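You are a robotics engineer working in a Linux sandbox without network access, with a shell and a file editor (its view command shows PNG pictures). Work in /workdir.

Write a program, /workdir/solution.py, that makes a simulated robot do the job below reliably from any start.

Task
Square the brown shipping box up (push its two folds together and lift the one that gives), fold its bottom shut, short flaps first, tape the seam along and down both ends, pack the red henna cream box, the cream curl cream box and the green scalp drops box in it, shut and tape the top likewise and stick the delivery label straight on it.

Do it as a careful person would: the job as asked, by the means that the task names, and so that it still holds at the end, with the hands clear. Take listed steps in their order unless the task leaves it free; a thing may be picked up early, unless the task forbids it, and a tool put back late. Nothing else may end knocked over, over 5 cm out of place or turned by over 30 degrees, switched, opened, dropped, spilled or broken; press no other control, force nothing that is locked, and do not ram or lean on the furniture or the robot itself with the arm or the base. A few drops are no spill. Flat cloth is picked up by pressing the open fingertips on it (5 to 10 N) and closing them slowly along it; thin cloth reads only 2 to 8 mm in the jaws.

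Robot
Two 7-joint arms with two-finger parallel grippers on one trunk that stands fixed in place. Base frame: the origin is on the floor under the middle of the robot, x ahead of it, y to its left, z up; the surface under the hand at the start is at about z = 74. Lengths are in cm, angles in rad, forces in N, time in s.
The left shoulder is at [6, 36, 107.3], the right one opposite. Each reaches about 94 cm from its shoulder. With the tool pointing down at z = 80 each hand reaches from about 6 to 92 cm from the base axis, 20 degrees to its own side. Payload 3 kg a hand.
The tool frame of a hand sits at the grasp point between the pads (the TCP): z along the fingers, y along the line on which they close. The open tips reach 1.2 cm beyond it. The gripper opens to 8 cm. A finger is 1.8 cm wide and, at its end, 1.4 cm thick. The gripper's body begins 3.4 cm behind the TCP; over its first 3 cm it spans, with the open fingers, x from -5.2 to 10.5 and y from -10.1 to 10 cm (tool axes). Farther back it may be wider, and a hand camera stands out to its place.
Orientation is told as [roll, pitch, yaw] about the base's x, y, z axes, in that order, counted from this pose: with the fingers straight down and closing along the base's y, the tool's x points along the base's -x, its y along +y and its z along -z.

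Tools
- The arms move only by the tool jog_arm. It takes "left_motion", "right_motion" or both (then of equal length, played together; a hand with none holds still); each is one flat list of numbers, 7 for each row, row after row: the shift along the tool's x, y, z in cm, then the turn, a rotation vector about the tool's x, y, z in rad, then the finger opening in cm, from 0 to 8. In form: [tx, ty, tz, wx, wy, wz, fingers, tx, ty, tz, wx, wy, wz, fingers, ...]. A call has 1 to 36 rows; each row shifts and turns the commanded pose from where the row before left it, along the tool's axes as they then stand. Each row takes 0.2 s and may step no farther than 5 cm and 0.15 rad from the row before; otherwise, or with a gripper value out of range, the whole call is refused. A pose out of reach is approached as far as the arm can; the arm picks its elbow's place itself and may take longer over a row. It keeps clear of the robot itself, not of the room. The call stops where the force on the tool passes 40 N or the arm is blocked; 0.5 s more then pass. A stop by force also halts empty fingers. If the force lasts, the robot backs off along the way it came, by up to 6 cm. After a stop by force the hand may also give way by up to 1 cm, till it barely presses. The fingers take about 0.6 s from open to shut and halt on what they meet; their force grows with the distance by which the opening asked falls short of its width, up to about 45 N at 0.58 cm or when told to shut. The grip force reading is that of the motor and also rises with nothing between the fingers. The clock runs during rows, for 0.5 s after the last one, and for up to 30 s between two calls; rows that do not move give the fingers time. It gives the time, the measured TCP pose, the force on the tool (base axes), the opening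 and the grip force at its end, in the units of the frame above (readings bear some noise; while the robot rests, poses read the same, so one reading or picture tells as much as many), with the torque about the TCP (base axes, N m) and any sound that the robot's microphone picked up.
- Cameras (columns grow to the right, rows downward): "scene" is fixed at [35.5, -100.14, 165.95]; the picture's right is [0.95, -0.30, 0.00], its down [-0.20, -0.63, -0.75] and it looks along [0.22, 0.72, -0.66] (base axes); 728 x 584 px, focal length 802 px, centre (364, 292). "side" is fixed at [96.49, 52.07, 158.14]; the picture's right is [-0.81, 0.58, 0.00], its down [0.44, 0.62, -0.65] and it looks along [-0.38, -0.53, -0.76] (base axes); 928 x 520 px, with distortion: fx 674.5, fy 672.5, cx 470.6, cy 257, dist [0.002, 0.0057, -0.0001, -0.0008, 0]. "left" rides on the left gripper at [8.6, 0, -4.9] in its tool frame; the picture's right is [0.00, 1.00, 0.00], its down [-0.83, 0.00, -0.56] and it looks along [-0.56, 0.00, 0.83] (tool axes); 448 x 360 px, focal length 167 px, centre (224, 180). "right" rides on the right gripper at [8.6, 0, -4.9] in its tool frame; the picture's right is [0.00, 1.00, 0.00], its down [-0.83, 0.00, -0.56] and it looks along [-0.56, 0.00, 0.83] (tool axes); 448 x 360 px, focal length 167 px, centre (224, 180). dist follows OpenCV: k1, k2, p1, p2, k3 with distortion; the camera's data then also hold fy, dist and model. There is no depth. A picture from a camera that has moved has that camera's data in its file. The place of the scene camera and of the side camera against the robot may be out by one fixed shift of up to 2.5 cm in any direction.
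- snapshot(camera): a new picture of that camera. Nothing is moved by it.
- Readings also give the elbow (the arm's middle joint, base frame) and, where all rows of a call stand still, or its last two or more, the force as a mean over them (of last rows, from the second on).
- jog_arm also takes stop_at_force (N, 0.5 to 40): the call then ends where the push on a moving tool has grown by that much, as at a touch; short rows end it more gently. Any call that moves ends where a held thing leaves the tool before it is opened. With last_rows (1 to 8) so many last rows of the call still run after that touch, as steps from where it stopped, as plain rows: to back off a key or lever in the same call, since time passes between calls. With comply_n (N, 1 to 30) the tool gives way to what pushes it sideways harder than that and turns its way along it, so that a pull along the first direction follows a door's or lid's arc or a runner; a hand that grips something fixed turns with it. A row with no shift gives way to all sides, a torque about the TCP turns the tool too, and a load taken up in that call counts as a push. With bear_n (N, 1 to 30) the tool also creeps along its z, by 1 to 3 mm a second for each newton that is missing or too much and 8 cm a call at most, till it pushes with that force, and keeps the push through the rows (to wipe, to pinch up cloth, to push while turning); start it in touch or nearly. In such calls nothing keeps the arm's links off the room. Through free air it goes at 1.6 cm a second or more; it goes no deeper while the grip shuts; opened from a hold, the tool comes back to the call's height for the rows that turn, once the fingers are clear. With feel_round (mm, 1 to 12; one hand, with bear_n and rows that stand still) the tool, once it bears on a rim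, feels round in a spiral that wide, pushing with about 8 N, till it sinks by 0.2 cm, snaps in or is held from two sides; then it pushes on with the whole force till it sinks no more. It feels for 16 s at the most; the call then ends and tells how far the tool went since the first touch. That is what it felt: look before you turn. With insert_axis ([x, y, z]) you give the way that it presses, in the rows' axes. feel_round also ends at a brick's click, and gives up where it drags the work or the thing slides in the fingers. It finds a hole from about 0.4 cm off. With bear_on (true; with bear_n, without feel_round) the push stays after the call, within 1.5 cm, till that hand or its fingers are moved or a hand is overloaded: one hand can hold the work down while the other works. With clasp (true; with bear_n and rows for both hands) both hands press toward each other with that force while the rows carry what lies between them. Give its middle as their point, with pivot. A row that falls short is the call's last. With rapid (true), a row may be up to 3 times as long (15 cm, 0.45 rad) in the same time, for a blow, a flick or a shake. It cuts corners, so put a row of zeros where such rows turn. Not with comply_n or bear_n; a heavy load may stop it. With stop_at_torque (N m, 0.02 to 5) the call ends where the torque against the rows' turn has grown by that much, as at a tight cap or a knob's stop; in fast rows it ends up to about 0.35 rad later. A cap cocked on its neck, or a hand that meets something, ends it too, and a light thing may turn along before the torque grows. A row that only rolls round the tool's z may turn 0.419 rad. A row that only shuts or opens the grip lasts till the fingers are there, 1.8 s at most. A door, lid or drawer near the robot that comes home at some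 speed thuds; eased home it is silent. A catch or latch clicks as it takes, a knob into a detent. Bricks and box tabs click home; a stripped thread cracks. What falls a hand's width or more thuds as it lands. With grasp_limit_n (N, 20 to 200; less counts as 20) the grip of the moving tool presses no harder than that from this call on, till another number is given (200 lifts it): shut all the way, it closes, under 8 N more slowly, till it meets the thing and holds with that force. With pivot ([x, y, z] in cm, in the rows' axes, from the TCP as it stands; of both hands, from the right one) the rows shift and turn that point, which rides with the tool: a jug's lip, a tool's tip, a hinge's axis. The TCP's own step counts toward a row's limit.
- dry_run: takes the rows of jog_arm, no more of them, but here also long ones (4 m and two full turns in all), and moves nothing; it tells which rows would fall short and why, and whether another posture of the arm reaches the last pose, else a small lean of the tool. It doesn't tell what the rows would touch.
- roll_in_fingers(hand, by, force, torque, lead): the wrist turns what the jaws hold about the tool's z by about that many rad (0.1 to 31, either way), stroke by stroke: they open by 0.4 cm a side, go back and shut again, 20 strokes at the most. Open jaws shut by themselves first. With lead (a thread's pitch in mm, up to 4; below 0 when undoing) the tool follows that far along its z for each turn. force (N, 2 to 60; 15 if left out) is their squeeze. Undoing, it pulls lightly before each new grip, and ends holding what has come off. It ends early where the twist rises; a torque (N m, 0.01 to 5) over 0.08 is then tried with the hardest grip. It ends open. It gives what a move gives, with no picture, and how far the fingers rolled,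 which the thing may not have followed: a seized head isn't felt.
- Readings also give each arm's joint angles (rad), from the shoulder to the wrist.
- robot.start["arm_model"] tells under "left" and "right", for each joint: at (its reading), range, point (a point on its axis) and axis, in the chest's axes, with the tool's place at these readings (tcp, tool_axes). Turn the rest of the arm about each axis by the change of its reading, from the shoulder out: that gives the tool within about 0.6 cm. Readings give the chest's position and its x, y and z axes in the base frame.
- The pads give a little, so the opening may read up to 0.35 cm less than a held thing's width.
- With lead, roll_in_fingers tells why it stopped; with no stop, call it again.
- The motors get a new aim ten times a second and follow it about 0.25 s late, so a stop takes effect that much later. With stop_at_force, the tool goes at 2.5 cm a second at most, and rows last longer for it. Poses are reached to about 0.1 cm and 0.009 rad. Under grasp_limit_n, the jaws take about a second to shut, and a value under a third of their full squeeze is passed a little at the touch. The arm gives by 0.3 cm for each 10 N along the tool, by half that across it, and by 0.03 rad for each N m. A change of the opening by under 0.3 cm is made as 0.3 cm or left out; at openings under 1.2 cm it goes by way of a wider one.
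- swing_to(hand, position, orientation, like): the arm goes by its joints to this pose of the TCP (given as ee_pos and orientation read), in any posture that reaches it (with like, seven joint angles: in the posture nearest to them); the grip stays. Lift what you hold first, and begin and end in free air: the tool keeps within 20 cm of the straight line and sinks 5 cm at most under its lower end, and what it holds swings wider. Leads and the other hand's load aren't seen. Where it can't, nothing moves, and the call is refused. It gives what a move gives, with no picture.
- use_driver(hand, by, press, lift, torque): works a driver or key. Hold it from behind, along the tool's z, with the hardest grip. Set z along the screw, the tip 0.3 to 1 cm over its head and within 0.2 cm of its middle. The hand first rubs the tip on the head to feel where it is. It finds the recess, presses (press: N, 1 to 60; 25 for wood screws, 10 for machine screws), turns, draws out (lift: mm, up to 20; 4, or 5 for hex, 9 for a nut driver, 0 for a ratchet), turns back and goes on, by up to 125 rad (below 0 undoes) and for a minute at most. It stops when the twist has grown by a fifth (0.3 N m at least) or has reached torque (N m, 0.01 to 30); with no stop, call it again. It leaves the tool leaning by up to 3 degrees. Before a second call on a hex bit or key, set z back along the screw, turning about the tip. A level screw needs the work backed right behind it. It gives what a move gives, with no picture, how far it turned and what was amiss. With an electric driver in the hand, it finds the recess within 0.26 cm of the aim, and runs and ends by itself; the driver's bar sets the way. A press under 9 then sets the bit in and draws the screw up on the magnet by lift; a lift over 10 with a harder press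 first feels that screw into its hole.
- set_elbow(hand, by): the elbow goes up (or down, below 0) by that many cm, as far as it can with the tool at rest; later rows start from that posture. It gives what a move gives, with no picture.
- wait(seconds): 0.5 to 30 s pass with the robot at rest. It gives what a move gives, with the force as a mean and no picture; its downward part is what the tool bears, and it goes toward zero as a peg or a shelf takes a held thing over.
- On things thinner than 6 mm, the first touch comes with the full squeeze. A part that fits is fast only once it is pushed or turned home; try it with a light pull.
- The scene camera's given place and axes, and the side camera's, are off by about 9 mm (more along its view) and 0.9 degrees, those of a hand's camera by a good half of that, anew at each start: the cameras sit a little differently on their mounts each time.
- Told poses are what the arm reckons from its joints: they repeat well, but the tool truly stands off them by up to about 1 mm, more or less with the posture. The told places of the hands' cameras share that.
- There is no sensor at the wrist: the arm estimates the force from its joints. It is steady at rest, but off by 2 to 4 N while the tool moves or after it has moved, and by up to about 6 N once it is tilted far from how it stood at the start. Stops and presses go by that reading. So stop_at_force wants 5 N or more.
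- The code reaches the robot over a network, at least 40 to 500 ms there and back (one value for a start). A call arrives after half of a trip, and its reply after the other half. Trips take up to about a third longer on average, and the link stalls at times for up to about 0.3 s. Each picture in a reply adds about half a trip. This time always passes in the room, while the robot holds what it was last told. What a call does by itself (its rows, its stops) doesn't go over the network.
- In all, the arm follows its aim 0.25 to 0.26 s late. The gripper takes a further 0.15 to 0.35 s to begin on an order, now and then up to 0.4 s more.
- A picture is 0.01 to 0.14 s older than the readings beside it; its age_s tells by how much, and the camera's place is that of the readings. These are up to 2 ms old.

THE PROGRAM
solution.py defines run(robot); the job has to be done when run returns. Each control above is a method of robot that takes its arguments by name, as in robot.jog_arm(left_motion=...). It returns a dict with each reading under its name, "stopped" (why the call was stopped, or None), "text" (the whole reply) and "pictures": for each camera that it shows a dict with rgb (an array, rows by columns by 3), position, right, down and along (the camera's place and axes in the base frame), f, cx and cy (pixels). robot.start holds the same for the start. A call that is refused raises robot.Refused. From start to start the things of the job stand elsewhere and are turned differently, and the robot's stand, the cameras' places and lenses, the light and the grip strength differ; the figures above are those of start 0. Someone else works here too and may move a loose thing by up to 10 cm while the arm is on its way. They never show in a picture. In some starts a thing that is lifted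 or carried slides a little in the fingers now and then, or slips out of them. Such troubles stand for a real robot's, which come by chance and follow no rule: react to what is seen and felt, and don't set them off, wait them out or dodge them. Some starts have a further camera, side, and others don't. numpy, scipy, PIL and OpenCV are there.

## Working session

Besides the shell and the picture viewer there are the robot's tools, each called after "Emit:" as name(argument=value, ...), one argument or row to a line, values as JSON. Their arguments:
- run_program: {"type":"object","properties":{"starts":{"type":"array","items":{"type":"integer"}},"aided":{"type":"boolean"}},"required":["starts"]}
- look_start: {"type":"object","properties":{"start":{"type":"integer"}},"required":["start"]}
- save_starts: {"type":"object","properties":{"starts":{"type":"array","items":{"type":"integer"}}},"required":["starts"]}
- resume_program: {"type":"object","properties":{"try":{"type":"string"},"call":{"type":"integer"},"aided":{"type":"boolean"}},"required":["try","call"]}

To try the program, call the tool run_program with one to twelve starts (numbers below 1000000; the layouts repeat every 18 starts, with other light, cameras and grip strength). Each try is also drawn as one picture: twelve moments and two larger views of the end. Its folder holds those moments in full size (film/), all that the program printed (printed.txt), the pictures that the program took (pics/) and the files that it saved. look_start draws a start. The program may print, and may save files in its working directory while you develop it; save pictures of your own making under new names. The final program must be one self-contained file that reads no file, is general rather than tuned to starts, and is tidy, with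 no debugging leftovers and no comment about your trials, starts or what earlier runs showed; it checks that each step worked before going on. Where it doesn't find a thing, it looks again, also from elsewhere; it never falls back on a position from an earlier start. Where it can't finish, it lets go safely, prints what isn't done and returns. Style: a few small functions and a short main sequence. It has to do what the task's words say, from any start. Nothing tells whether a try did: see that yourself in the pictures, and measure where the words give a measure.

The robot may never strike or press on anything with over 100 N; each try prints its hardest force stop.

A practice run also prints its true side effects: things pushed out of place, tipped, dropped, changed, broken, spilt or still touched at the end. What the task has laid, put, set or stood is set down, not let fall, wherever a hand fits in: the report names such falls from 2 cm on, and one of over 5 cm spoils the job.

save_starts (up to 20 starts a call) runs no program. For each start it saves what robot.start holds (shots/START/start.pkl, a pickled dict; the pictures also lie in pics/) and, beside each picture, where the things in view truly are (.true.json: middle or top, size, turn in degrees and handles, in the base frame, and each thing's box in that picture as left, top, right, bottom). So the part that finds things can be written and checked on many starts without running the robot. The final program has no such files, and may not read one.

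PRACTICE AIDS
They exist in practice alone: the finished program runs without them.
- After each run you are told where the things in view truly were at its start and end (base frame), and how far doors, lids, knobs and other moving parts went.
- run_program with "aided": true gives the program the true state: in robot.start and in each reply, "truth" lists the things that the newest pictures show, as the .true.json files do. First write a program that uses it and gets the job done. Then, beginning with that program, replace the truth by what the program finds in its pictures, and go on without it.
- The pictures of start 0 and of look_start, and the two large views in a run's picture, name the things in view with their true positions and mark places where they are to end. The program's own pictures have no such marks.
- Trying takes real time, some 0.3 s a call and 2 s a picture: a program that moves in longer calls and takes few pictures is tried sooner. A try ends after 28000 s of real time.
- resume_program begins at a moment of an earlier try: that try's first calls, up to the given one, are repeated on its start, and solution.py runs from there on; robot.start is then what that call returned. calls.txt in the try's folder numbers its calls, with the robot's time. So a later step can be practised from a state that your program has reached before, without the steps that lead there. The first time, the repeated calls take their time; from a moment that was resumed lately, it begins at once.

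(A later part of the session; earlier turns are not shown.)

```bash
cd /workdir; cat src/d_plan.py src/e_steps.py
```

```text
# ---------------------------------------------------------------- planning where things go

# Footprints are lists of rectangles (x from, x to, y from, y to), each in the frame of its thing.
FLAT = [(-20.5, 20.5, -13.6, 13.6)]
GUN = [(-10, 3, -1.2, 1.2), (3, 14.5, -4.7, 8), (14.5, 21, -4.7, 1)]
FEEDER = [(-3.4, 8.6, -5.9, 5.9), (-5.7, -3.4, -3.8, 3.8)]
LABEL_HAND = [(-23, -5.7, -5, 5)]
GRIP_OFFSET = 2.65                      # a carton is held this far off its middle, so that the hand fits in the box
CARTON_HAND = [(-.8, 7.8, -10.2, 10.2), (-7.9, -.8, -3, 3)]
SQUARING_HANDS = [(-29.2, 26.3, -10.2, 10.2), (-36.5, 33.5, -2.5, 2.5)]
SQUARING_FINGERS = [(-27.5, 24, -4.5, 4.5)]
BOX = [(-12.4, 12.4, -8.9, 8.9)]
FLIPPING = [(-14.5, 14.5, -22, 22), (-18, 18, -9, 9)]
TAPING = [(-20, 20.5, -4, 4), (-11, 11, -17, 17), (-13, 13, -9, 9)]
FOLD_YAW, TAPE_YAW, PACK_YAW = -25, 30, -19


def carton_print(name, fingers=False):
    length, width, _ = CARTONS[name]
    return [(GRIP_OFFSET - 1, GRIP_OFFSET + 1, -width / 2 - 2.3, width / 2 + 2.3) if fingers
            else (-length / 2, length / 2, -width / 2, width / 2)]


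def covered(pose, footprint):
    """The cells of the map under a footprint."""
    x, y, _ = np.moveaxis(Frame(*pose).local(level(0)), -1, 0)
    return np.any([(a < x) & (x < b) & (c < y) & (y < d) for a, b, c, d in footprint], 0)


def clearance(taken):
    """A map of the distance from the cells that are taken, negative within them."""
    return CELL * (distance_transform_edt(~taken) - distance_transform_edt(taken))


def crowding(room, poses, footprint, margin):
    """How far a footprint at each of the poses comes within the margin of what a clearance map shows."""
    points = np.concatenate([(np.linspace(a, b, int((b - a) / 2.5) + 2)[:, None]
                              + 1j * np.linspace(c, d, int((d - c) / 2.5) + 2)).ravel() for a, b, c, d in footprint])
    at = (poses[..., :2] - CORNER) @ [[1], [1j]] + np.exp(1j * np.radians(poses[..., 2:])) * points
    return np.maximum(margin - map_coordinates(room, [at.real / CELL, at.imag / CELL], order=1, mode="nearest").min(-1), 0)


def turned(poses, yaw):
    return poses * (1, 1, 0) + (0, 0, yaw)


def overreach(hand, poses, least, most):
    distance = norm(poses[..., :2] - SHOULDER[hand], axis=-1)
    return np.maximum(np.maximum(least - distance, distance - most), 0)


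def map_room(bot, views):
    """Maps how far each place is from an obstacle (room), and from that or the table's edge (table)."""
    part, count = share(views, "table", level(TABLE))
    loose = np.any([covered(bot.place["flat"], FLAT)] + [covered(bot.place[n], carton_print(n)) for n in CARTONS], 0)
    free = (part * count > np.minimum(count / 2, 1.5)) | (clearance(loose) < 1.5)
    free = cv2.morphologyEx(free.astype(np.uint8), cv2.MORPH_CLOSE, np.ones((11, 11))) > 0
    fixed = covered(bot.place["gun"], GUN) | covered(bot.place["label"], FEEDER)
    bot.table, bot.room = clearance(fixed | ~free), clearance(fixed | ~free & (GRID[..., 0] > 62))


def choose_work_place(bot):
    """Where the box is to stand, and at which yaw it is to be turned over."""
    poses = block(range(47, 58), range(-23, -7), (PACK_YAW, -8, 4))
    cost = (crowding(bot.room, poses, FLIPPING, 2) + crowding(bot.room, turned(poses, TAPE_YAW), TAPING, 2)
            + crowding(bot.table, poses, [(-14, 14, -9, 9)], 1) + overreach("left", poses, 0, 71.5) / 2)
    return poses[(10 * cost + norm((poses - (54, -14, PACK_YAW)) * (1, .7, .2), axis=1)).argmin()]


def choose_label_place(bot):
    """Where the shut box leaves room for the hand that takes the label."""
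    poses = block(range(46, 58), range(-28, -9), range(-40, -14, 5))
    room = np.minimum(bot.table, clearance(covered(bot.place["label"], LABEL_HAND)))
    cost = crowding(room, poses, BOX, 2.5) + crowding(bot.room, poses, [(-11, 11, -17, 17)], 2)
    return poses[(10 * cost + norm((poses - turned(bot.work, -25)) * (1, 1, .2), axis=1)).argmin()]


def choose_flat_path(bot):
    """The poses through which the flat box is slid to where both hands have room to square it up."""
    start = bot.place["flat"]
    goals = block(range(49, 64), range(-30, -6), range(-105, -79, 5))
    wrists = goals[:, :2] + 37.6 * np.c_[cos(goals[:, 2] - 100), sin(goals[:, 2] - 100)]    # of the hand that stands it up
    cost = crowding(bot.table, goals, FLAT, 1) + crowding(bot.room, goals, SQUARING_HANDS, 1.5) + overreach("right", wrists, 15.5, 99)
    goal = goals[(10 * cost + norm((goals - (58, -23, -95)) * (1, .5, .15), axis=1)).argmin()]
    stops = block(range(42, 70, 2), range(-40, -7, 2), np.linspace(start[2], goal[2], 5))
    paths = np.concatenate([np.linspace(start, stops, 8, axis=1), np.linspace(stops, goal, 8, axis=1)[:, 1:]], 1)
    cost = crowding(bot.room, paths, FLAT, 2.5) ** 2 + crowding(bot.table, paths, FLAT, -7) ** 2
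    length = norm(np.diff(paths, axis=1) * (1, 1, .3), axis=2).sum(1)
    return paths[(10 * cost.sum(1) + length).argmin()]


def work_zone(bot, path):
    """The cells that have to be free of cartons."""
    prints = [(pose, FLAT) for pose in path] + [(path[-1], SQUARING_FINGERS), (bot.work, FLIPPING),
                                                (turned(bot.work, TAPE_YAW), TAPING)]
    return np.any([covered(*item) for item in prints], 0)


def neighbours(bot, name, flat=True):
    """A clearance map of the other things that lie loose on the table."""
    prints = {"box": BOX, **{other: carton_print(other) for other in CARTONS}, **({"flat": FLAT} if flat else {})}
    others = [covered(bot.place[other][:3], prints[other]) for other in prints if other != name and other in bot.place]
    return clearance(np.any(others, 0))


def grasp_cost(bot, name, poses, margin=0):
    """How badly the left hand fits round a carton at poses whose yaw is the hand's."""
    return (crowding(bot.room, poses, CARTON_HAND, margin + .6)
            + crowding(neighbours(bot, name, False), poses, carton_print(name, True), margin)
            + np.maximum(abs(poses[:, 2] - WRIST["left"]) - 125, 0) / 5 + overreach("left", poses, 37, 78))


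def choose_grasp(bot, name):
    """The carton's pose with the yaw that the hand is to take, and whether the hand fits there."""
    poses = np.array([turned(bot.place[name], wrap(bot.place[name][2] + half, WRIST["left"])) for half in (0, 180)])
    cost = grasp_cost(bot, name, poses)
    best = (cost + abs(poses[:, 2] - WRIST["left"]) / 1000).argmin()
    return poses[best], cost[best] < .3


def choose_nudge(bot, name):
    """A short slide that takes a carton to where the hand fits round it."""
    start, shifts = bot.place[name], block(range(-12, 13), range(-12, 13), (0,))
    paths = np.linspace(start, start + shifts, 8, axis=1)
    cost = (crowding(np.minimum(bot.table, neighbours(bot, name)), paths, carton_print(name), .5).sum(1)
            + grasp_cost(bot, name, choose_grasp(bot, name)[0] + shifts, 1.5))
    return paths[(5 * cost + norm(shifts, axis=1)).argmin()]


def choose_parking(bot, name, zone):
    """A place for a carton outside the work zone."""
    poses, footprint = block(np.arange(34, 76, 1.5), np.arange(4, 48, 1.5), range(-150, 1, 30)), carton_print(name)
    cost = (crowding(bot.table, poses, footprint, 3) + crowding(clearance(zone), poses, footprint, 2.5)
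            + crowding(neighbours(bot, name), poses, footprint, 4) + grasp_cost(bot, name, poses, 1))
    return poses[(20 * cost + norm((poses - (52, 18, -90)) * (1, 1, .05), axis=1)).argmin()]


# ---------------------------------------------------------------- finding things

SURVEY = [((48, 25, 108, 0), (48, -48, 108, 0)), ((54, 12, 101, 80), (60, -30, 101, -80)), ((62, 3, 106, 0), (62, -40, 106, 0)),
          ((60, 12, 100, -90), (60, -42, 100, 90)), ((56, 8, 98, -170), (58, -33, 98, 170))]


def tour(bot, lift):
    """Pictures of the table from a round of poses, as (hand, picture)."""
    pictures = []
    for poses in SURVEY:
        bot.go(*[bot.above(hand, vec(x, y, z + lift), yaw, 8) for hand, (x, y, z, yaw) in zip(HANDS, poses)], step=4.5)
        pictures += [(hand, bot.picture(hand)) for hand in HANDS]
    return pictures


def guess(views, name, near=None):
    """A rough pose of a thing. Trouble if nothing looks like it."""
    pose, score = search(views, *PATTERNS[name], near)
    if score < .25:
        raise Trouble(f"the {name} was not found")
    return orient_flat(views, pose) if name == "flat" else pose


def survey(bot):
    """Finds everything on the table, calibrates the hand cameras on it and chooses where to work."""
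    pictures = tour(bot, 4 * bot.attempt)
    bot.colour = {hand: table_colour([picture for side, picture in pictures if side == hand]) for hand in HANDS}
    views = [View(hand, picture, bot.colour[hand], bot.mount[hand]) for hand, picture in pictures]
    poses, qualities = fit(views, [MODELS[name] for name in PATTERNS], [guess(views, name) for name in PATTERNS], calibrate=True)
    if qualities.min() < .4:
        raise Trouble("not everything on the table was recognised")
    bot.place = dict(zip(PATTERNS, poses))
    map_room(bot, views)
    bot.work = choose_work_place(bot)


def find(bot, name, views):
    """Updates the place of a thing from new views. Tells by how much it has shifted."""
    before = bot.place[name]
    (pose,), (quality,) = fit(views, [MODELS[name]], [before])
    if quality < .55:
        (pose,), (quality,) = fit(views, [MODELS[name]], [guess(views, name, before)], (16, 9, 5, 3, 2))
    if quality < .35:
        raise Trouble(f"the {name} is not where it was")
    bot.place[name] = pose
    return norm(pose[:2] - before[:2]) + abs(wrap(pose[2] - before[2], 0, 180)) / 10


def find_again(bot, names):
    """Looks for things all over the table."""
    views = [View(hand, picture, bot.colour[hand], bot.mount[hand]) for hand, picture in tour(bot, 6)]
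    for name in names:
        bot.place[name] = guess(views, name)
        find(bot, name, views)


def watch(bot, centre, height):
    """Views of a place from both sides."""
    def watching(hand):
        position, yaw = vec(centre[0] - 3, centre[1] + 21.5 * SIDE[hand], height), -83 * SIDE[hand]
        return [bot.above(hand, position, yaw)[0], (position, rz(yaw) @ ry(-22) @ down(), 8)]

    bot.go(*[[bot.raised(hand, height - 4)] for hand in HANDS])
    bot.go(*map(watching, HANDS))
    return bot.look(*HANDS)


def find_box(bot, rims=None):
    """Measures the box, trying the heights of its rim that are possible. Gives the views."""
    pose, rims = bot.place["box"], rims or [bot.rim]
    for lift in (0, 5):
        views = watch(bot, pose, (rims[-1] or ON_FLAPS) + 18.5 + lift)
        trials = [(rim, np.r_[pose[:6], angle, angle] if rim else np.r_[pose[:3], angle, pose[4:]])
                  for rim in rims for angle in ((0, 50, 90) if rim else (12, 40, 65, 87))]
        quality, pose, rim = max(((*fit_box(views, *trial), trial[0]) for trial in trials), key=lambda result: result[0])
        note(bot, "box", views, quality, pose, rim)
        if quality > .45:
            bot.place["box"], bot.rim = pose, rim
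            return views
        pose = np.r_[pose[:2], bot.place["box"][2:]]
    raise Trouble("the box was not recognised")


def close_in(bot, name, stance, heights):
    """Comes down over a thing by stages and looks at each, starting anew if the thing has been moved.

    stance gives (position, yaw, gap) for each hand that is to work on the thing.
    """
    for _ in range(5):
        bot.go(**{hand: [bot.raised(hand, position[2] + heights[0])] for hand, (position, _, _) in stance().items()})
        for height in heights:
            routes = {hand: bot.above(hand, position + (0, 0, height), *rest) for hand, (position, *rest) in stance().items()}
            bot.go(**routes)
            if find(bot, name, bot.look(*routes)) > 1.5:
                break
        else:
            return {hand: (position, down(yaw), gap) for hand, (position, yaw, gap) in stance().items()}
    raise Trouble(f"the {name} does not stay in its place")


# ---------------------------------------------------------------- making room

def slide(bot, hand, name, plan, spot, gap, force, heights):
    """Presses the fingertips on a spot of a thing and slides it through the poses that plan gives."""
    def pressing(pose, turn):
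        return Frame(*pose, TABLE).world(spot) + (0, 0, 1.7), pose[2] + turn, gap

    middle = plan()[:, 2].mean()
    turn = wrap(middle + 90, WRIST[hand], 180) - middle
    over = close_in(bot, name, lambda: {hand: pressing(bot.place[name], turn)}, heights)[hand]
    bot.go(**{hand: [over]}, step=2)
    bot.go(**{hand: [(over[0] - (0, 0, 1.5), None, None)]}, step=.15, stop_at_force=5)
    path = plan()
    bot.go(**{hand: [grip(gap)] * 4}, bear_n=force)
    height = bot.aim[hand][0][2]
    route = [(vec(*position[:2], height), down(yaw), gap) for position, yaw, _ in (pressing(pose, turn) for pose in path)]
    bot.go(**{hand: route}, step=1.5, turn=5, bear_n=force)
    bot.place[name] = path[-1]
    bot.go(**{hand: [bot.raised(hand, height + heights[0])]})
    bot.take_pose(hand)
    find(bot, name, bot.look(hand))


def holding_carton(name, pose, depth):
    """Where the left hand holds a carton at a pose, with its grasp point at a depth under the top."""
    return Frame(*pose, TABLE).world((GRIP_OFFSET, 0, CARTONS[name][2] - depth)), pose[2], CARTONS[name][1] + 1.7


def pick(bot, name, depth):
    """Takes a carton with the left hand and lifts it."""
    (_, width, height), bot.depth = CARTONS[name], depth
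    bot.go(right=bot.above("right", HOME["right"], 0))
    for _ in range(3):
        if not choose_grasp(bot, name)[1]:
            slide(bot, "left", name, lambda: choose_nudge(bot, name), (0, 0, height), 4, 6, (14, 7))
        yaw = choose_grasp(bot, name)[0][2]
        grasp = close_in(bot, name, lambda: {"left": holding_carton(
            name, turned(bot.place[name], wrap(bot.place[name][2], yaw, 180)), depth)}, (16, 7.5))["left"]
        if choose_grasp(bot, name)[1]:
            break
    bot.go([(grasp[0] + (0, 0, depth + 2), *grasp[1:])], step=2.5)
    if bot.go([grasp], stop_at_force=7):
        raise Trouble(f"the fingers did not pass the {name} carton")
    bot.go([grip(0)] * 3, grasp_limit_n=20)
    if abs(bot.read("left", "finger_gap") - width) > .6:
        raise Trouble(f"the {name} carton was not gripped")
    bot.holding = name
    bot.go([bot.raised("left", TABLE + 14)], step=2.5)


def release(bot, hand, gap):
    bot.holding = None
    bot.go(**{hand: [grip(gap)] * 3})


def set_aside(bot, name):
    """Sets the carton in the hand down where it is out of the way."""
    pose = choose_parking(bot, name, bot.zone)
    position, yaw, gap = holding_carton(name, pose, bot.depth)
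    bot.go([bot.raised("left", bot.rim + 15 if bot.rim else TABLE + 12)], step=2.5)
    bot.go(bot.above("left", vec(*position[:2], bot.aim["left"][0][2]), yaw) + [(position + (0, 0, 2.5), None, None)], step=3)
    bot.go([(position, None, None)], stop_at_force=6)
    release(bot, "left", gap)
    bot.place[name] = pose
    bot.go([bot.raised("left", TABLE + 18)])
    find(bot, name, bot.look("left"))


def make_room(bot):
    """Sets the cartons that are in the way aside and slides the flat box to where it can be squared up."""
    if bot.attempt:
        find_again(bot, ["flat", *CARTONS])
    for _ in range(8):
        path = choose_flat_path(bot)
        bot.zone = work_zone(bot, path)
        in_way = [name for name in CARTONS if crowding(clearance(bot.zone), bot.place[name], carton_print(name), .7)]
        if in_way:
            name = max(in_way, key=lambda name: bot.place[name][1] + 99 * choose_grasp(bot, name)[1])
            pick(bot, name, .9)
            set_aside(bot, name)
        elif norm((path[-1] - path[0]) * (1, 1, .3)) > 1.8:
            bot.go(bot.above("left", HOME["left"], 0))
            slide(bot, "right", "flat", lambda: choose_flat_path(bot), (3, 0, 1.4), 8, 12, (24, 14))
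        else:
            return
    raise Trouble("the flat box could not be brought into place")


# ---------------------------------------------------------------- squaring up

PUSHES = [(0, 1.15), (8, 1.1), (14, .7), (20, .4), (30, .2), (40, .1), *[(angle, 0) for angle in range(50, 91, 10)]]


def square_up(bot):
    """Pushes the folds together, lifts the one that gives, and bends a short flap in to keep the box open."""
    def lying():
        if "flat" in bot.place:
            return Frame(*bot.place["flat"], TABLE), 0
        *pose, skew = bot.place["box"][:4]
        return Frame(*Frame(*pose).world((8.5 - WALL * sin(skew), 0, 0))[:2], pose[2], TABLE), 90 - skew

    def pushing(side, angle, push, height=0):
        x, z = ((-20.5 + push - max(.8, 5.2 - (5 * cos(angle) - .3) / max(sin(angle), .1)), 1.5) if side > 0 else
                (4.35 + 17 * cos(angle) - push, max(1.5, .9 + 17 * sin(angle) - max(angle - 50, 0) / 40)))
        return lying()[0](x, 0, z + height, down(90 - 90 * side), 5)

    def bending(angle, back=0.):
        """The end of the left hand's body bends the flap."""
        return flat.tip(vec(-21.5 - back, -5.7, 6 + angle / 70) + rz(angle) @ (0, -6.5, 0), down(90 + angle / 2), (0, -10.1, 0))

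    if "flat" in bot.place:
        close_in(bot, "flat", lambda: {hand: (pushing(SIDE[hand], 0, -1.2)[0], lying()[0].yaw + 90 - 90 * SIDE[hand], 5)
                                       for hand in HANDS}, (24, 16))
    else:
        find_box(bot)
        bot.both(pushing, [(lying()[1], -3, 22)])
    flat, opened = lying()
    bot.both(pushing, [(opened, -1.2)], step=1.5)
    bot.place.pop("flat", None)
    bot.place["box"] = vec(*flat.world((-8.5 + WALL * cos(opened), 0, 0))[:2], flat.yaw, 90 - opened, 0, 0, 0, 0)
    bot.both(pushing, [(opened, np.interp(opened, *zip(*PUSHES)))], step=.5)
    bot.both(pushing, [step for step in PUSHES if step[0] > opened], step=.8)
    bot.place["box"] = vec(*flat.world((-8.5, 0, 0))[:2], flat.yaw, 12, 26, 0, 0, 0)
    bot.go(right=[flat(3.7, 0, 14.2)], step=.5)
    bot.go(right=[grip(5)] * 4, bear_n=14, bear_on=True)
    bot.go([flat(-29, 0, 2), flat(-33.5, 0, 10), flat(-34, -12.4, 10, down(90), 0), bending(0, 1.5)])
    bot.go([bending(angle) for angle in range(0, 71, 10)] + [grip(0)] * 5, step=.7)
    bot.go([bending(30, 1), bending(0, 2)], step=1.5)
    bot.go([flat(-34, -12, 27)], [flat(5.5, 0, 15.5), flat(10, 0, 27)], step=2)
    bot.take_pose("right")
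    find_box(bot)
    if bot.place["box"][3] > 24:
        raise Trouble("the box did not stay open")


def stand_up(bot):
    """Takes the open box by a bottom flap and stands it on its top flaps."""
    def carrying(centre, yaw, height, pitch):
        return Frame(*centre, yaw, TABLE + height)(*rx(-pitch) @ vec(0, -11.55, rise), rx(90 - pitch) @ down())

    if bot.attempt:
        find_box(bot, (None, ON_FLAPS))
        if bot.rim:
            return
        if bot.place["box"][3] > 24:
            square_up(bot)
    middle, yaw, rise = bot.place["box"][:2], bot.place["box"][2], WALL * cos(bot.place["box"][3])
    top = Frame(*middle, yaw, TABLE + 2 * rise + .3)
    bot.go(bot.above("left", top.world((-13, -15.5, 17)), yaw, 6), bot.above("right", HOME["right"], 0))
    bot.go([top(-14, -13.5, 12, rx(60) @ down()), top(-14, -16, 0, rx(90) @ down()), top(0, -16, 0)])
    bot.go([top(0, -11.55, 0)], step=2)
    bot.go([grip(0)] * 3, grasp_limit_n=200)
    if not .1 < bot.read("left", "finger_gap") < .7:
        release(bot, "left", 6)
        raise Trouble("the flap was not gripped")
    bot.holding = "box"
    upright = bot.work[:2] + ((rz(FOLD_YAW) - rz(yaw)) @ (0, rise, 0))[:2]
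    bot.go([carrying(middle, yaw, 14.5, 12), carrying(.7 * middle + .3 * upright, yaw, 21, 45), carrying(upright, yaw, 22, 90),
            carrying(bot.work[:2], FOLD_YAW, 22, 90), carrying(bot.work[:2], FOLD_YAW, 16.5, 90)], step=2.5, turn=7)
    bot.go([carrying(bot.work[:2], FOLD_YAW, 13.4, 90)], stop_at_force=7)
    release(bot, "left", 3)
    bot.go([bot.raised("left", TABLE + 38)])
    bot.place["box"][:3], bot.rim = turned(bot.work, FOLD_YAW), ON_FLAPS
    find_box(bot)
```

```bash
cd /workdir; cat src/f_box.py src/g_main.py; cat dev.py; cat build.sh
```

```text
# ---------------------------------------------------------------- folding and moving the standing box

def box_frame(bot):
    return Frame(*bot.place["box"][:3], bot.rim)


def fold_short_flaps(bot):
    """Each hand bends a short flap well past level, so that it stays down."""
    def tucking(side, inward, height, shear=0., gap=8):
        stagger = 2.6 * skew * np.clip(1.2 - inward / 5, 0, 1)
        return box(-side * (END + 5.52 - inward + stagger), -side * (2.6 - 4 * skew * shear), height,
                   ry(-8 * side) @ down(-90 * side), gap)

    box, skew = box_frame(bot), sin(bot.place["box"][3])
    bot.both(tucking, [(-1.5, 12.5), (-1.5, 5.75)])
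    bot.both(tucking, [(.3, 5.75), (2.6, 5), (4.3, 3.85, .1), (5.5, 2.55, .3), (6.1, 1.45, .5), (6.3, .75, .7), (6.3, 0, .7),
                       (6.3, -1.35, .4), (6.3, -2.6)], step=.7)
    bot.both(tucking, [(6.3, -2.6, 0, gap) for gap in np.linspace(7, 2.6, 6)])
    bot.wait(2)
    bot.both(tucking, [(6.3, -2.6, 0, 6), (6.3, 3.5), (3, 12.5)])
    bot.place["box"][3:6] = 0, 90, 90


def fold_long_flaps(bot):
    """The hands press both long flaps down at once, so that the box stays in place."""
    def pressing(side, inward, height):
        return box.tip((0, side * (WALL - inward), height), rx(-35 * side) @ down(-90 * side), (-.9, 0, 1.2), 8)

    box = box_frame(bot)
    bot.both(pressing, [(-7, 12), (-2.5, 7)])
    if bot.both(pressing, [(.3, 7), (3, 6.3), (4.7, 5), (5.5, 3), (5.7, 1.8)], step=1, stop_at_force=20):
        raise Trouble("the long flaps jammed")
    bot.both(pressing, [(5.7, 1.25)], step=.5)
    bot.wait(3)
    bot.both(pressing, [(4, 4), (0, 8), (-6, 10)])


def fold_flaps(bot):
    """Folds the upper flaps in, short ones first."""
    bring_box(bot, turned(bot.work, FOLD_YAW), (4, 8))
    if bot.place["box"][6:].max() < 33:
        fold_short_flaps(bot)
        find_box(bot)
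    fold_long_flaps(bot)
    find_box(bot)
    if bot.place["box"][6:].min() < 33:
        raise Trouble("the long flaps were not folded")


def shift_box(bot, goal):
    """Takes the box between the fingertips and slides it to a goal.

    The fingers slip along the walls, so it is moved across its length, turned, and moved across again.
    """
    def clasping(side, x, y, yaw, out=-.1, lift=0.):
        return Frame(x, y, yaw, bot.rim).tip((0, side * (8.85 + out), lift - 3), ry(15) @ rx(-47 * side) @ down(-90 * side),
                                             (-.9, 0, 1.2), 5)

    start = bot.place["box"][:3]
    across = np.c_[rz(start[2])[:2, 1], rz(goal[2])[:2, 1]]
    first, last = np.linalg.solve(across.T @ across + .02 * np.eye(2), across.T @ (goal - start)[:2])
    pivot = start[:2] + first * across[:, 0]
    end = vec(*pivot + last * across[:, 1], goal[2])
    bot.both(clasping, [(*start, 9, 12), (*start, 3.5, 3), (*start, 2)])
    bot.both(clasping, [start], step=.5)
    bot.both(clasping, [(*pivot, yaw) for yaw in np.linspace(start[2], goal[2], 7)] + [end], step=2, turn=6)
    bot.both(clasping, [(*end, 2.5), (*end, 5, 6), (*end, 9, 12)])
    bot.place["box"][:3] = end


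def bring_box(bot, goal, within=(3, 5)):
    """Looks at the box and shifts it till it stands at the goal. Gives its frame."""
    for _ in range(4):
        find_box(bot)
        box = box_frame(bot)
        if norm(box.origin[:2] - goal[:2]) < within[0] and abs(box.yaw - goal[2]) < within[1]:
            return box
        shift_box(bot, goal)
    raise Trouble("the box could not be brought into place")


def roll(bot, grasp, yaw, corners, goal):
    """Clasps the long walls at a point and rolls the box over its end by a quarter turn. Gives the point's new place."""
    def clasping(side, point, angle, out=-.45):
        return Frame(*point[:2], yaw, point[2]).tip((0, side * (8.85 + out), 0), ry(angle - 90) @ rx(-73 * side) @ down(90 * side),
                                                    (.9, 0, 1.2), 5)

    def carried(angle, gap):
        return vec(*grasp[:2] + (goal - grasp[:2]) * angle / 90, TABLE + gap - (corners @ ry(angle).T)[:, 2].min()), angle

    end = carried(90, 0)[0]
    bot.both(clasping, [(grasp + (0, 0, 3), 0, 4), (grasp, 0, 1.5)])
    bot.both(clasping, [(grasp, 0)], step=.5)
    bot.both(clasping, [carried(angle, 1.5) for angle in range(0, 91, 15)], step=2, turn=6)
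    bot.both(clasping, [(end, 90)], step=.5)
    bot.both(clasping, [(end, 90, 2), (end + (0, 0, 5), 90, 4)])
    return end


def turn_over(bot):
    """Stands the box on its taped bottom by two quarter turns."""
    box = bring_box(bot, bot.work)
    grasp, shift = box.world((0, 0, -5.05)), 2.5 * box.axes[:, 0]
    for hand, like in zip(HANDS, ([0, .7, .4, 2.1, 1.9, 1.1, -1], [-.3, .5, .1, 2.3, 1.7, 1.4, -1])):
        side = SIDE[hand]
        bot.swing(hand, *box.tip((0, side * 17, 7), ry(-60) @ rx(-73 * side) @ down(90 * side), (.9, 0, 1.2))[:2], like)
    grasp = roll(bot, grasp, box.yaw, block((-12.4, 12.4), (0,), (5.4, -13.6)), bot.work[:2] + shift[:2])
    roll(bot, grasp - shift, box.yaw, block((7.9, -11.1), (0,), (-12.4, 12.4)), bot.work[:2])
    bot.go(*[[(bot.aim[hand][0] + (0, 8 * SIDE[hand], 10), None, 8)] for hand in HANDS])
    bot.home(*HANDS)
    bot.place["box"], bot.rim = vec(*bot.work[:2], box.yaw, 0, 0, 0, 0, 0), UPRIGHT
    find_box(bot)


# ---------------------------------------------------------------- taping

# The hand holds the gun close to the roll and leans back, which lays more of the pads along the handle.
GUN_GRASP, GUN_LEAN = (1.2, 0, 2.9), ry(-17)
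ROLLER = vec(GUN_GRASP[0] - 19.5, -3.4, 0) @ GUN_LEAN       # in the tool frame


def holding_gun(bot, height, gap=None):
    """The hand's pose at a height over the gun's place on the table."""
    return Frame(*bot.place["gun"], TABLE + height)(*GUN_GRASP, down() @ GUN_LEAN, gap)


def see_handle(bot):
    return cv2.medianBlur(bot.look("right")[0].mask("handle")[:200], 5)


def check_gun(bot, handle):
    """Compares the handle's width, row by row, with how it showed when it was gripped."""
    change = ((see_handle(bot) - handle) * cv2.dilate(handle, np.ones((41, 41)))).sum(1)
    log("    handle", abs(change).sum() / handle.sum())
    if abs(change).sum() > .09 * handle.sum():
        raise Trouble("the tape gun has slid in the fingers")


def take_gun(bot):
    """Lifts the gun by its handle. Gives the handle's picture."""
    close_in(bot, "gun", lambda: {"right": (holding_gun(bot, 0)[0], wrap(bot.place["gun"][2], WRIST["right"]), 6)}, (22, 13))
    bot.go(right=[holding_gun(bot, 3.5, 4.5)], step=2.5)
    if bot.go(right=[holding_gun(bot, 0)], stop_at_force=8):
        raise Trouble("the fingers did not pass the tape gun's handle")
    bot.go(right=[grip(0)] * 3, grasp_limit_n=200)
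    if not 1.7 < bot.read("right", "finger_gap") < 2.6:
        raise Trouble("the tape gun was not gripped")
    bot.holding, handle = "gun", see_handle(bot)
    bot.go(right=[bot.raised("right", TABLE + 14)], step=2.5)
    check_gun(bot, handle)
    return handle


def put_gun_back(bot):
    bot.go(right=[(vec(58, -52, 104), down() @ GUN_LEAN, None), holding_gun(bot, 12)])
    bot.go(right=[holding_gun(bot, 1.5)], step=1)
    bot.go(right=[holding_gun(bot, 0)], stop_at_force=10)
    release(bot, "right", 4.5)
    bot.go(right=[bot.raised("right", TABLE + 22)])


def run_gun(bot, box, handle):
    """The left hand holds the flaps shut while the gun runs up the far end, along the seam and down the near end."""
    def rolling(*steps):
        return [box.tip((x, y, z), ry(-lean - 90) @ rx(-90) @ GUN_LEAN, roller) for x, z, lean, y in ((*step, 0)[:4] for step in steps)]

    roller = ROLLER
    bot.go([box(-9, 10, 14, ry(-8) @ down(), 8), box(-9, 0, 12), box(-9, 0, 7)], [(vec(58, -52, 104), down() @ GUN_LEAN, None)])
    bot.go([box(-9, 0, .9)], step=1)
    bot.go(right=rolling((0, 0, 15, -24), (8, 4, 20, -10), (15.5, 3, 18), (14.5, -4.4, 8)), step=3, turn=7)
    check_gun(bot, handle)
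    # A weak grip presses the roller hard enough only while the gun keeps giving way in it.
    give = np.interp(bot.read("right", "grip_force"), (24, 36), (2.4, 0))
    bot.go(right=rolling((12.3, -4.4, 8), (12.1 - give, -.3, 8)), step=1.4)
    bot.go(right=rolling((13.4, 0, 8), (13.3, 1.6, 6), (12.5, 2.5, 4), (11.3, 2.5, 4), (11.3, 1.2, 4)), step=.8)
    position, axes = bot.pose("right")
    roller = ROLLER - vec(box.local(position + axes @ ROLLER)[2] - 1.5, 0, 0) @ GUN_LEAN      # as felt on the top
    bot.go(right=rolling((11, 1.12, 4), (2.5, 1.12, 4)), step=1)
    bot.go([box(-9, 0, 5), box(-9, 12, 8, rx(-15) @ down(-45)), box(-2, 10, 5, rx(-17) @ down(-90)), box(-1, 7.6, 2.5)])
    bot.go([box(-1, 7.6, .95)], step=.5)
    bot.go(right=rolling((-6, 1.12, 4), (-11.9, 1.12, 4), (-12.8, 1.4, 10), (-13.7, .7, 45), (-13.7, -.5, 77)), step=1, turn=7)
    bot.go(right=rolling((-12.95, -.7, 77), (-12.8, -4.1, 77)), step=.8)
    bot.go(right=rolling((-14, -4.1, 73), (-16, -4.1, 55), (-18.5, -4.1, 25), (-19, -4.1, 10), (-19, 3, 10)), step=1, turn=7)
    bot.go([box(-1, 10, 8), box(-1, 20, 16)], rolling((-10, 3, 15, -22)), step=3)


def tape(bot):
    if bot.attempt:
        find_again(bot, ["gun"])
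    box = bring_box(bot, turned(bot.work, TAPE_YAW))
    bot.home(*HANDS)
    run_gun(bot, box, take_gun(bot))
    put_gun_back(bot)
    check_tape(bot)


def taped(views, box, points):
    """Whether the box is yellower at nearly all of the points than beside them."""
    found = np.zeros(len(points), bool)
    for view in views:
        pixels = np.array([view.project(box.world(points + (0, y, 0))) for y in (0, -5, 5)])
        yellow = sample(np.log(view.rgb[..., 0] / view.rgb[..., 2]), pixels)
        found |= (yellow[0] > yellow[1:].max(0) + .17) & view.shows(pixels).all(0)
    return found.mean() > .85


def check_tape(bot):
    """Looks at the seam and at both ends."""
    views = find_box(bot)
    box = box_frame(bot)
    seam = bot.place["box"][6:].min() > 78 and taped(views, box, block(range(-11, 12), (0,), (.25,)))
    bot.go([box(-12, 12, 16, down(-45)), box(-22, 2, 14, down(-30))], bot.above("right", HOME["right"], 0))
    near = taped(bot.look("left"), box, block((-12.4,), (-1, 0, 1), (-1, -2, -3)))
    bot.go([box(-12, 12, 16, down(-45)), box(-2, 20, 16, down(-90))], [box(10, -22, 16, down(60)), box(18, -7, 14, down(135))])
    far = taped(bot.look("right"), box, block((12.4,), (-1, 0, 1), (-1, -2, -3)))
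    bot.go(right=[box(10, -22, 16, down(60))])
    log("    taped", seam, near, far, *bot.sounds)
    if not (seam and near and far):
        raise Trouble("the tape does not run along the seam and down both ends")


# ---------------------------------------------------------------- packing and labelling

# Where each carton goes: along the box, its roll, and the height of what it is laid on, from the rim.
SLOTS = {"green": (-3.1, 14, -9.75), "cream": (2.1, -4, -9.2), "red": (0, 0, -6)}
LABEL_Y = -4.1                          # the label lies beside the seam


def packed(bot, name):
    """Looks into the box for a carton."""
    box, (x, _, floor) = box_frame(bot), SLOTS[name]
    bot.go([bot.raised("left", bot.rim + 13)])
    bot.go(bot.above("left", box.world((0, -GRIP_OFFSET, 13)), box.yaw - 90))
    views = bot.look("left")
    note(bot, "packed", views)
    model = rigid("white" if name == "cream" else name, carton_block(name) + (0, 0, bot.rim + floor - TABLE))
    (pose,), (quality,) = fit(views, [model], [vec(*box.world((x, 0, 0))[:2], box.yaw + 90)], (16, 9, 5, 3, 2))
    log("    packed", fm(box.local([*pose[:2], 0])[:2]), fm(pose[2] - box.yaw), quality)
    return quality > .5 or share(views, name, box.world(block(range(-10, 11), range(-6, 7), (floor + 3,))))[0].mean() > .04


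def pack_carton(bot, name):
    """Lays a carton across the box, between the short flaps' reach."""
    (_, width, height), (x, roll_angle, floor), depth = CARTONS[name], SLOTS[name], .5
    box = bring_box(bot, turned(bot.work, PACK_YAW))
    if bot.attempt:
        if packed(bot, name):
            return
        find_again(bot, [name])
    pick(bot, name, depth)
    tilted = ry(roll_angle) @ down(-90)
    middle = vec(x, 0, floor + (height * tilted[2, 2] * -1 + width * abs(tilted[2, 1])) / 2)
    x, y, z = middle + tilted @ vec(-GRIP_OFFSET, 0, depth - height / 2)
    bot.go([bot.raised("left", bot.rim + 15)])
    bot.go(bot.above("left", box.world((0, y, 15)), box.yaw - 90) + [box(0, y, 7)])
    bot.go([box(0, y, 2), box(.6 * x, y, z + 4.5, tilted), box(x, y, z + 2.5)], step=1.5)
    bot.go([box(x, y, z)], stop_at_force=7)
    if bot.aim["left"][0][2] > bot.rim + z + 2:
        raise Trouble(f"the {name} carton did not go in")
    release(bot, "left", width + .9)
    del bot.place[name]
    bot.go([box(.8 * x, y, z + 3.5), box(0, y, 3, down(-90))], step=1.5)
    if not packed(bot, name):
        raise Trouble(f"the {name} carton does not lie in the box")


def take_label(bot):
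    """Pinches the end of the label that overhangs the feeder and lifts it off."""
    def pinching(x, height, gap=None):
        return Frame(*bot.place["label"], TABLE + 7.5).tip((x - 5.7, 0, height), ry(-50) @ down(-90), (0, 0, 1.2), gap)

    bot.go([Frame(*bot.place["label"], TABLE + 7.5)(-12, -4, 18, down(-90), 4)], bot.above("right", HOME["right"], 0))
    for _ in range(3):
        bot.go([pinching(-1, 9)])
        if find(bot, "label", bot.look("left")) < 1:
            break
    bot.go([pinching(-1, .3), pinching(1.7, .3)], step=1.5)
    bot.go([pinching(1.7, .5, 2), pinching(1.7, .9, 0), grip(0), grip(0)], grasp_limit_n=200)
    bot.holding = "label"
    bot.go([pinching(1.7, 3), pinching(1.7, 8), pinching(0, 15)], step=1)
    views = bot.look("left")
    note(bot, "label", views)
    if share(views, "white", Frame(*bot.place["label"], TABLE).world(block(range(-2, 5), range(-3, 4), (7.5,))))[0].mean() > .35:
        raise Trouble("the label stayed on the feeder")


def stick_label(bot):
    """Lays the label along one half of the top, far end first, and rubs it on."""
    def laying(x, height, pitch, gap=None):
        return box.tip((x, LABEL_Y, height + .3), ry(pitch - 90) @ down(-90), (0, 0, 1.2), gap)

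    box = bring_box(bot, choose_label_place(bot))
    take_label(bot)
    bot.go([laying(-1, 14, 50), laying(-.9, 8, 35)], step=3)
    bot.go([laying(*step) for step in ((-.8, 6.8, 36), (-1.9, 5.5, 45), (-2.6, 4, 52), (-3, 2.4, 58), (-3.2, 2, 64))], step=.7)
    bot.holding = None
    bot.go([grip(2)] * 5)
    bot.go([laying(-5.5, 2.3, 64), laying(-8, 4, 64), laying(-10, 8, 64)], step=1)
    bot.go([box(0, LABEL_Y, 9, down(), 3.5)])
    views, model = bot.look("left"), rigid("white", LABEL + (0, 0, bot.rim + .3 - TABLE))
    note(bot, "label", views)
    (pose,), (quality,) = fit(views, [model], [vec(*box.world((0, LABEL_Y, 0))[:2], box.yaw)], (25, 16, 9, 5, 3, 2))
    log("    label", fm(box.local([*pose[:2], 0])[:2]), fm(pose[2] - box.yaw), quality)
    if quality < .5:
        raise Trouble("the label does not lie on the box")
    label = Frame(*pose, bot.rim)
    for x in (0, 2.3, 4.6, -2.3, -4.6):
        bot.go([label(x, 0, 2.3)])
        bot.go([label(x, 0, .3)], stop_at_force=7)
        bot.go([label(x, 0, 2.8)])
    if abs(label.yaw - box.yaw) > 6:
        raise Trouble("the label is not straight")


# ---------------------------------------------------------------- the job

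def let_go(bot):
    """Sets down what is held and takes the hands clear."""
    if bot.holding in CARTONS:
        set_aside(bot, bot.holding)
    elif bot.holding == "gun":
        bot.go([bot.raised("left", bot.rim + 16)], [bot.raised("right", bot.rim + 12)], step=2)
        put_gun_back(bot)
    elif bot.holding == "box":
        bot.go([(bot.aim["left"][0] - (0, 0, 12), None, None)], stop_at_force=7)
        release(bot, "left", 6)
    bot.holding = None
    with suppress(Trouble):
        bot.go(*[[(position - 5 * axes[:, 2], None, None)] for position, axes, _ in bot.aim.values()], step=1.5)
    with suppress(Trouble):
        bot.go(*[[bot.raised(hand, TABLE + 34), grip(8)] for hand in HANDS], step=3)
    bot.home(*HANDS)


def attempt(bot, step):
    """Tries a step up to four times, letting go after each failure. Tells whether it worked."""
    for bot.attempt in range(4):
        for action in (step, let_go, let_go):
            try:
                action(bot)
                if action is step:
                    return True
                break
            except (Trouble, bot.robot.Refused) as trouble:
                print("trouble:", trouble)
    return False


STEPS = [("finding the things", survey), ("making room", make_room), ("squaring up", square_up), ("standing the box", stand_up),
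         ("folding the bottom", fold_flaps), ("taping the bottom", tape), ("turning the box over", turn_over),
         *[(f"packing the {name} carton", lambda bot, name=name: pack_carton(bot, name)) for name in SLOTS],
         ("folding the top", fold_flaps), ("taping the top", tape), ("the label", stick_label)]


def run(robot):
    bot = Bot(robot)
    for number, (_, step) in enumerate(STEPS):
        if not attempt(bot, step):
            print("Not done:", ", ".join(name for name, _ in STEPS[number:]))
            return
    attempt(bot, let_go)


# ================= dev harness
import pickle, os, time, traceback, json
CFG = %CFG%
LOG = open('log.txt', 'a', buffering=1); TRUTH = {}; NOTES = []; N = [0]; BOT = [None]; EX = {}
def fm(v, n=1): return ','.join('0' if abs(x) < .5 * 10 ** -n else '%.*f' % (n, x) for x in np.atleast_1d(v))
def log(*a): print(*a, file=LOG)
def brief(T):
    o = {}
    for n, t in T.items():
        if 'now' in t:
            k = ''.join(w[0] for w in n.split()[1:])
            if k == 'bw': o['W'] = 180 - t['now']
            elif k[1] == 'w': o['W'] = t['now']
            elif abs(t['now']) > 1.5 and not (k[1] == 'b' and abs(t['now'] - 90) < 1): o[k[:2]] = t['now']
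    s = ' '.join('%s=%.0f' % kv for kv in sorted(o.items()))
    if 'box' in T: b = T['box']; s += f" B {fm(b['centre'])} y{b['yaw']:.0f} t{b['tilt']}"
    return s
class Spy:
    def __init__(s, r): s.r, s.start, s.Refused, s.lastb, s.seen = r, r.start, r.Refused, '', []
    def __getattr__(s, name):
        def call(**kw):
            R = getattr(s.r, name)(**kw); N[0] += 1; BOT[0].now = R.get('t', 0)
            T = {t['name'].replace('brown shipping box', 'box'): t for t in R.get('truth') or []}
            for t in T.values(): t['n'] = N[0]
            TRUTH.update(T)
            fr = [f for f in traceback.extract_stack()[:-1] if f.name not in ('go', 'both', 'look', 'picture', '<listcomp>', 'swing', 'home', 'wait', 'release')][-1]
            t = f"#{N[0]} {fr.name}:{fr.lineno} {name[:4]} {kw.get('camera', '')}"
            if 'left_ee_pos' in R:
                for h in HANDS:
                    if h + '_motion' in kw or kw.get('hand') == h:
                        t += f" |{h[0]} {fm(R[h + '_ee_pos'])} e {fm(np.array(R[h + '_ee_pos']) - BOT[0].aim[h][0]) if name == 'jog_arm' else ''} F {fm(R[h + '_force'], 0)} g{R[h + '_finger_gap']:.1f}" + (f"/{R[h + '_grip_force']:.0f}" if R[h + '_grip_force'] > 3 else '')
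                        if CFG.get('q') or 'out of reach' in R['text']: t += ' q' + fm(R[h + '_joint angles']) + ' E' + fm(R[h + '_elbow'], 0)
                        if h == 'right' and BOT[0].holding == 'gun': t += ' T%.2f' % (vec(*R['right_ft_torque']) @ Rotation.from_euler('xyz', R['right_orientation']).as_matrix() @ down() @ GUN_LEAN.T)[2]
                ex = [l for l in R['text'].split('\n') if not l.startswith(('t:', 'left_', 'right_', 'chest', 'stops so far', 'left joints', 'right joints')) and l not in s.seen and not (l.startswith('hardest') and s.seen.append(l))]
                if ex: t += ' !! ' + ' '.join(ex).replace('the force on the tool', 'F').split('; the commanded')[0][:260]
            hn = BOT[0].holding
            if hn and hn != 'box' and 'left_ee_pos' in R:
                tn = dict(red='red henna cream box', cream='cream curl cream box', green='green scalp drops box', label='delivery label', gun='red tape gun')[hn]
                if tn in T:
                    h = 'right' if hn == 'gun' else 'left'; A = Rotation.from_euler('xyz', R[h + '_orientation']).as_matrix() @ down()
                    t += f" H {fm((vec(*T[tn]['centre']) - R[h + '_ee_pos']) @ A @ (GUN_LEAN.T if hn == 'gun' else np.eye(3)), 2 if hn == 'gun' else 1)} t{T[tn].get('tilt')}"
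            b = brief(T)
            if b and b != s.lastb: t += ' || ' + b; s.lastb = b
            log(t); return R
        return call
def true_pose(name):
    T = TRUTH
    try:
        if name == 'flat':
            a, b = [vec(*T[k]['centre'][:2]) for k in ('box left wall', 'box back wall')]; d = (b - a) / norm(b - a)
            return vec(*a + 12 * d, np.degrees(np.arctan2(d[1], d[0])))
        if name == 'gun':
            g = T['red tape gun']; return vec(*(vec(*g['centre']) + rz(g['yaw']) @ vec(-5.36, -1.67, 0))[:2], g['yaw'])
        if name in ('box', 'tube'):
            f, k = vec(*T['box']['centre']), vec(*T['box back wall']['centre']); W = 180 - T['box back wall']['now']; y = T['box']['yaw']
            if name == 'tube': return vec(*(f + rz(y) @ vec(8.5, 0, 0))[:2], y, W)
            y = wrap(y, 0, 180); d = (k - f) @ rz(y)
            return vec(*(f + k)[:2] / 2, y, d[0] / d[1])
        t = T[dict(red='red henna cream box', cream='cream curl cream box', green='green scalp drops box', label='delivery label')[name]]
        return vec(*t['centre'][:2], t['yaw'] + 90)
    except KeyError: return None
def err(name, p):
    t = true_pose(name)
    return '' if t is None else 'err ' + fm([*(p - t)[:2], wrap(p[2] - t[2], 0, 180), *(p[3:len(t)] - t[3:])], 2)
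_View = View
class View(_View):
    def __init__(s, hand, picture, table, mount): _View.__init__(s, hand, picture, table, mount); s.raw = (hand, picture, table, mount.copy())
def note(bot, tag, views, *r):
    if r:
        t = true_pose('box' if r[2] else 'tube'); e = ''
        if t is not None:
            if r[2]: t[3] = np.degrees(np.arctan(t[3]))
            else: t[:2] += (rz(t[2]) @ (-8.5 + 8.6 * cos(t[3]), 0, 0))[:2]; t[3] = 90 - t[3]
            e = 'err ' + fm(r[1][:4] - t)
        log('    box', r[2], fm(r[1]), 'q%.2f' % r[0], e)
    pickle.dump(dict(tag=tag, n=N[0], views=[v.raw for v in views], truth=dict(TRUTH), place={k: np.array(v) for k, v in bot.place.items()}, rim=bot.rim,
                     aim=dict(bot.aim), pose={h: bot.pose(h) for h in HANDS}, true={k: true_pose(k) for k in ('box', 'tube', 'gun', 'label')}), open('n%03d_%s.pkl' % (N[0], tag), 'wb'))
_fit = fit
def fit(views, models, guesses, *a, **k):
    t = time.process_time(); P, Q = _fit(views, models, guesses, *a, **k)
    for m, p, q in zip(models, P, Q):
        n = [k for k in MODELS if MODELS[k] is m]
        if n: log('    fit', *n, fm(p), 'q%.2f' % q, err(n[0], p) if n else '', 't%.1f' % (time.process_time() - t))
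    if k.get('calibrate'): note(BOT[0], 'survey', views)
    return P, Q
def variant():
    for k in range(99):
        try: os.mkdir(f'/workdir/st/v{k}'); log('VARIANT', k); print('variant', k); return k
        except FileExistsError: pass
def run(robot):
    import glob
    first = 0
    if robot.start.get('t', 1) > 0:
        files = sorted(glob.glob('/workdir/runs/*_' + os.getcwd().split('_')[-1] + '/state*.pkl'))[::-1]
        for f in files:
            state, n, T = pickle.load(open(f, 'rb'))
            if n and -.1 < robot.start['t'] - state['reply']['t'] < CFG.get('tol', 3.5) and CFG.get('src', '') in f: break
        else: print('no state', robot.start['t'], os.getcwd(), len(files)); return
        first = int(f.split('state')[1][:-4]); bot = BOT[0] = Bot(Spy(robot)) if 'left_ee_pos' in robot.start else Bot.__new__(Bot)
        bot.sounds = []; bot.__dict__.update(state); bot.robot = Spy(robot); TRUTH.update(T); N[0] = n; log('from', f)
    else: bot = BOT[0] = Bot(Spy(robot))
    for k in range(first, CFG.get('last', len(STEPS) - 1) + 1):
        pickle.dump(({a: b for a, b in bot.__dict__.items() if a != 'robot'}, N[0], TRUTH), open(f'state{k}.pkl', 'wb'))
        log(f"== {k} {STEPS[k][0]} call {N[0]} t {bot.reply['t']:.0f}")
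        def step(b, f=EX.get(k, STEPS[k][1])):
            try: f(b)
            except Exception as e:
                log('XX', ' <- '.join(f'{f.name}:{f.lineno}' for f in traceback.extract_tb(e.__traceback__)[::-1][:-1]), repr(e)[:200]); print('step', k, 'call', N[0], end=' ')
                if 'truth' in robot.start or 1:
                    for c in ('scene',):
                        try: bot.robot.snapshot(camera=c)
                        except Exception: pass
                raise
        try: ok = step(bot) or True if CFG.get('once') else attempt(bot, step)
        except Exception as e: ok = False; print(repr(e)[:150])
        if not ok: print('FAILED', k, STEPS[k][0], 'call', N[0]); return
        if k == 0 and bot.work is not None: log('    work', fm(bot.work))
    if 'last' not in CFG: attempt(bot, let_go)
    print('done', N[0], bot.reply['t'])
#!/bin/bash
# build.sh -> final solution ; build.sh "dict(...)" [ex.py] -> with dev harness (and an experiment)
cd /workdir; cat src/*.py > solution.py; rm -rf st/v[0-9]*
if [ -n "$1" ]; then python3 - "$1" <<'Q'
import sys
open('/workdir/solution.py','a').write(open('/workdir/dev.py').read().replace('%CFG%',sys.argv[1]))
Q
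fi
[ -n "$2" ] && cat $2 >> solution.py
cd /tmp && python3 -c "exec(open('/workdir/solution.py').read())" && wc -l /workdir/solution.py
```

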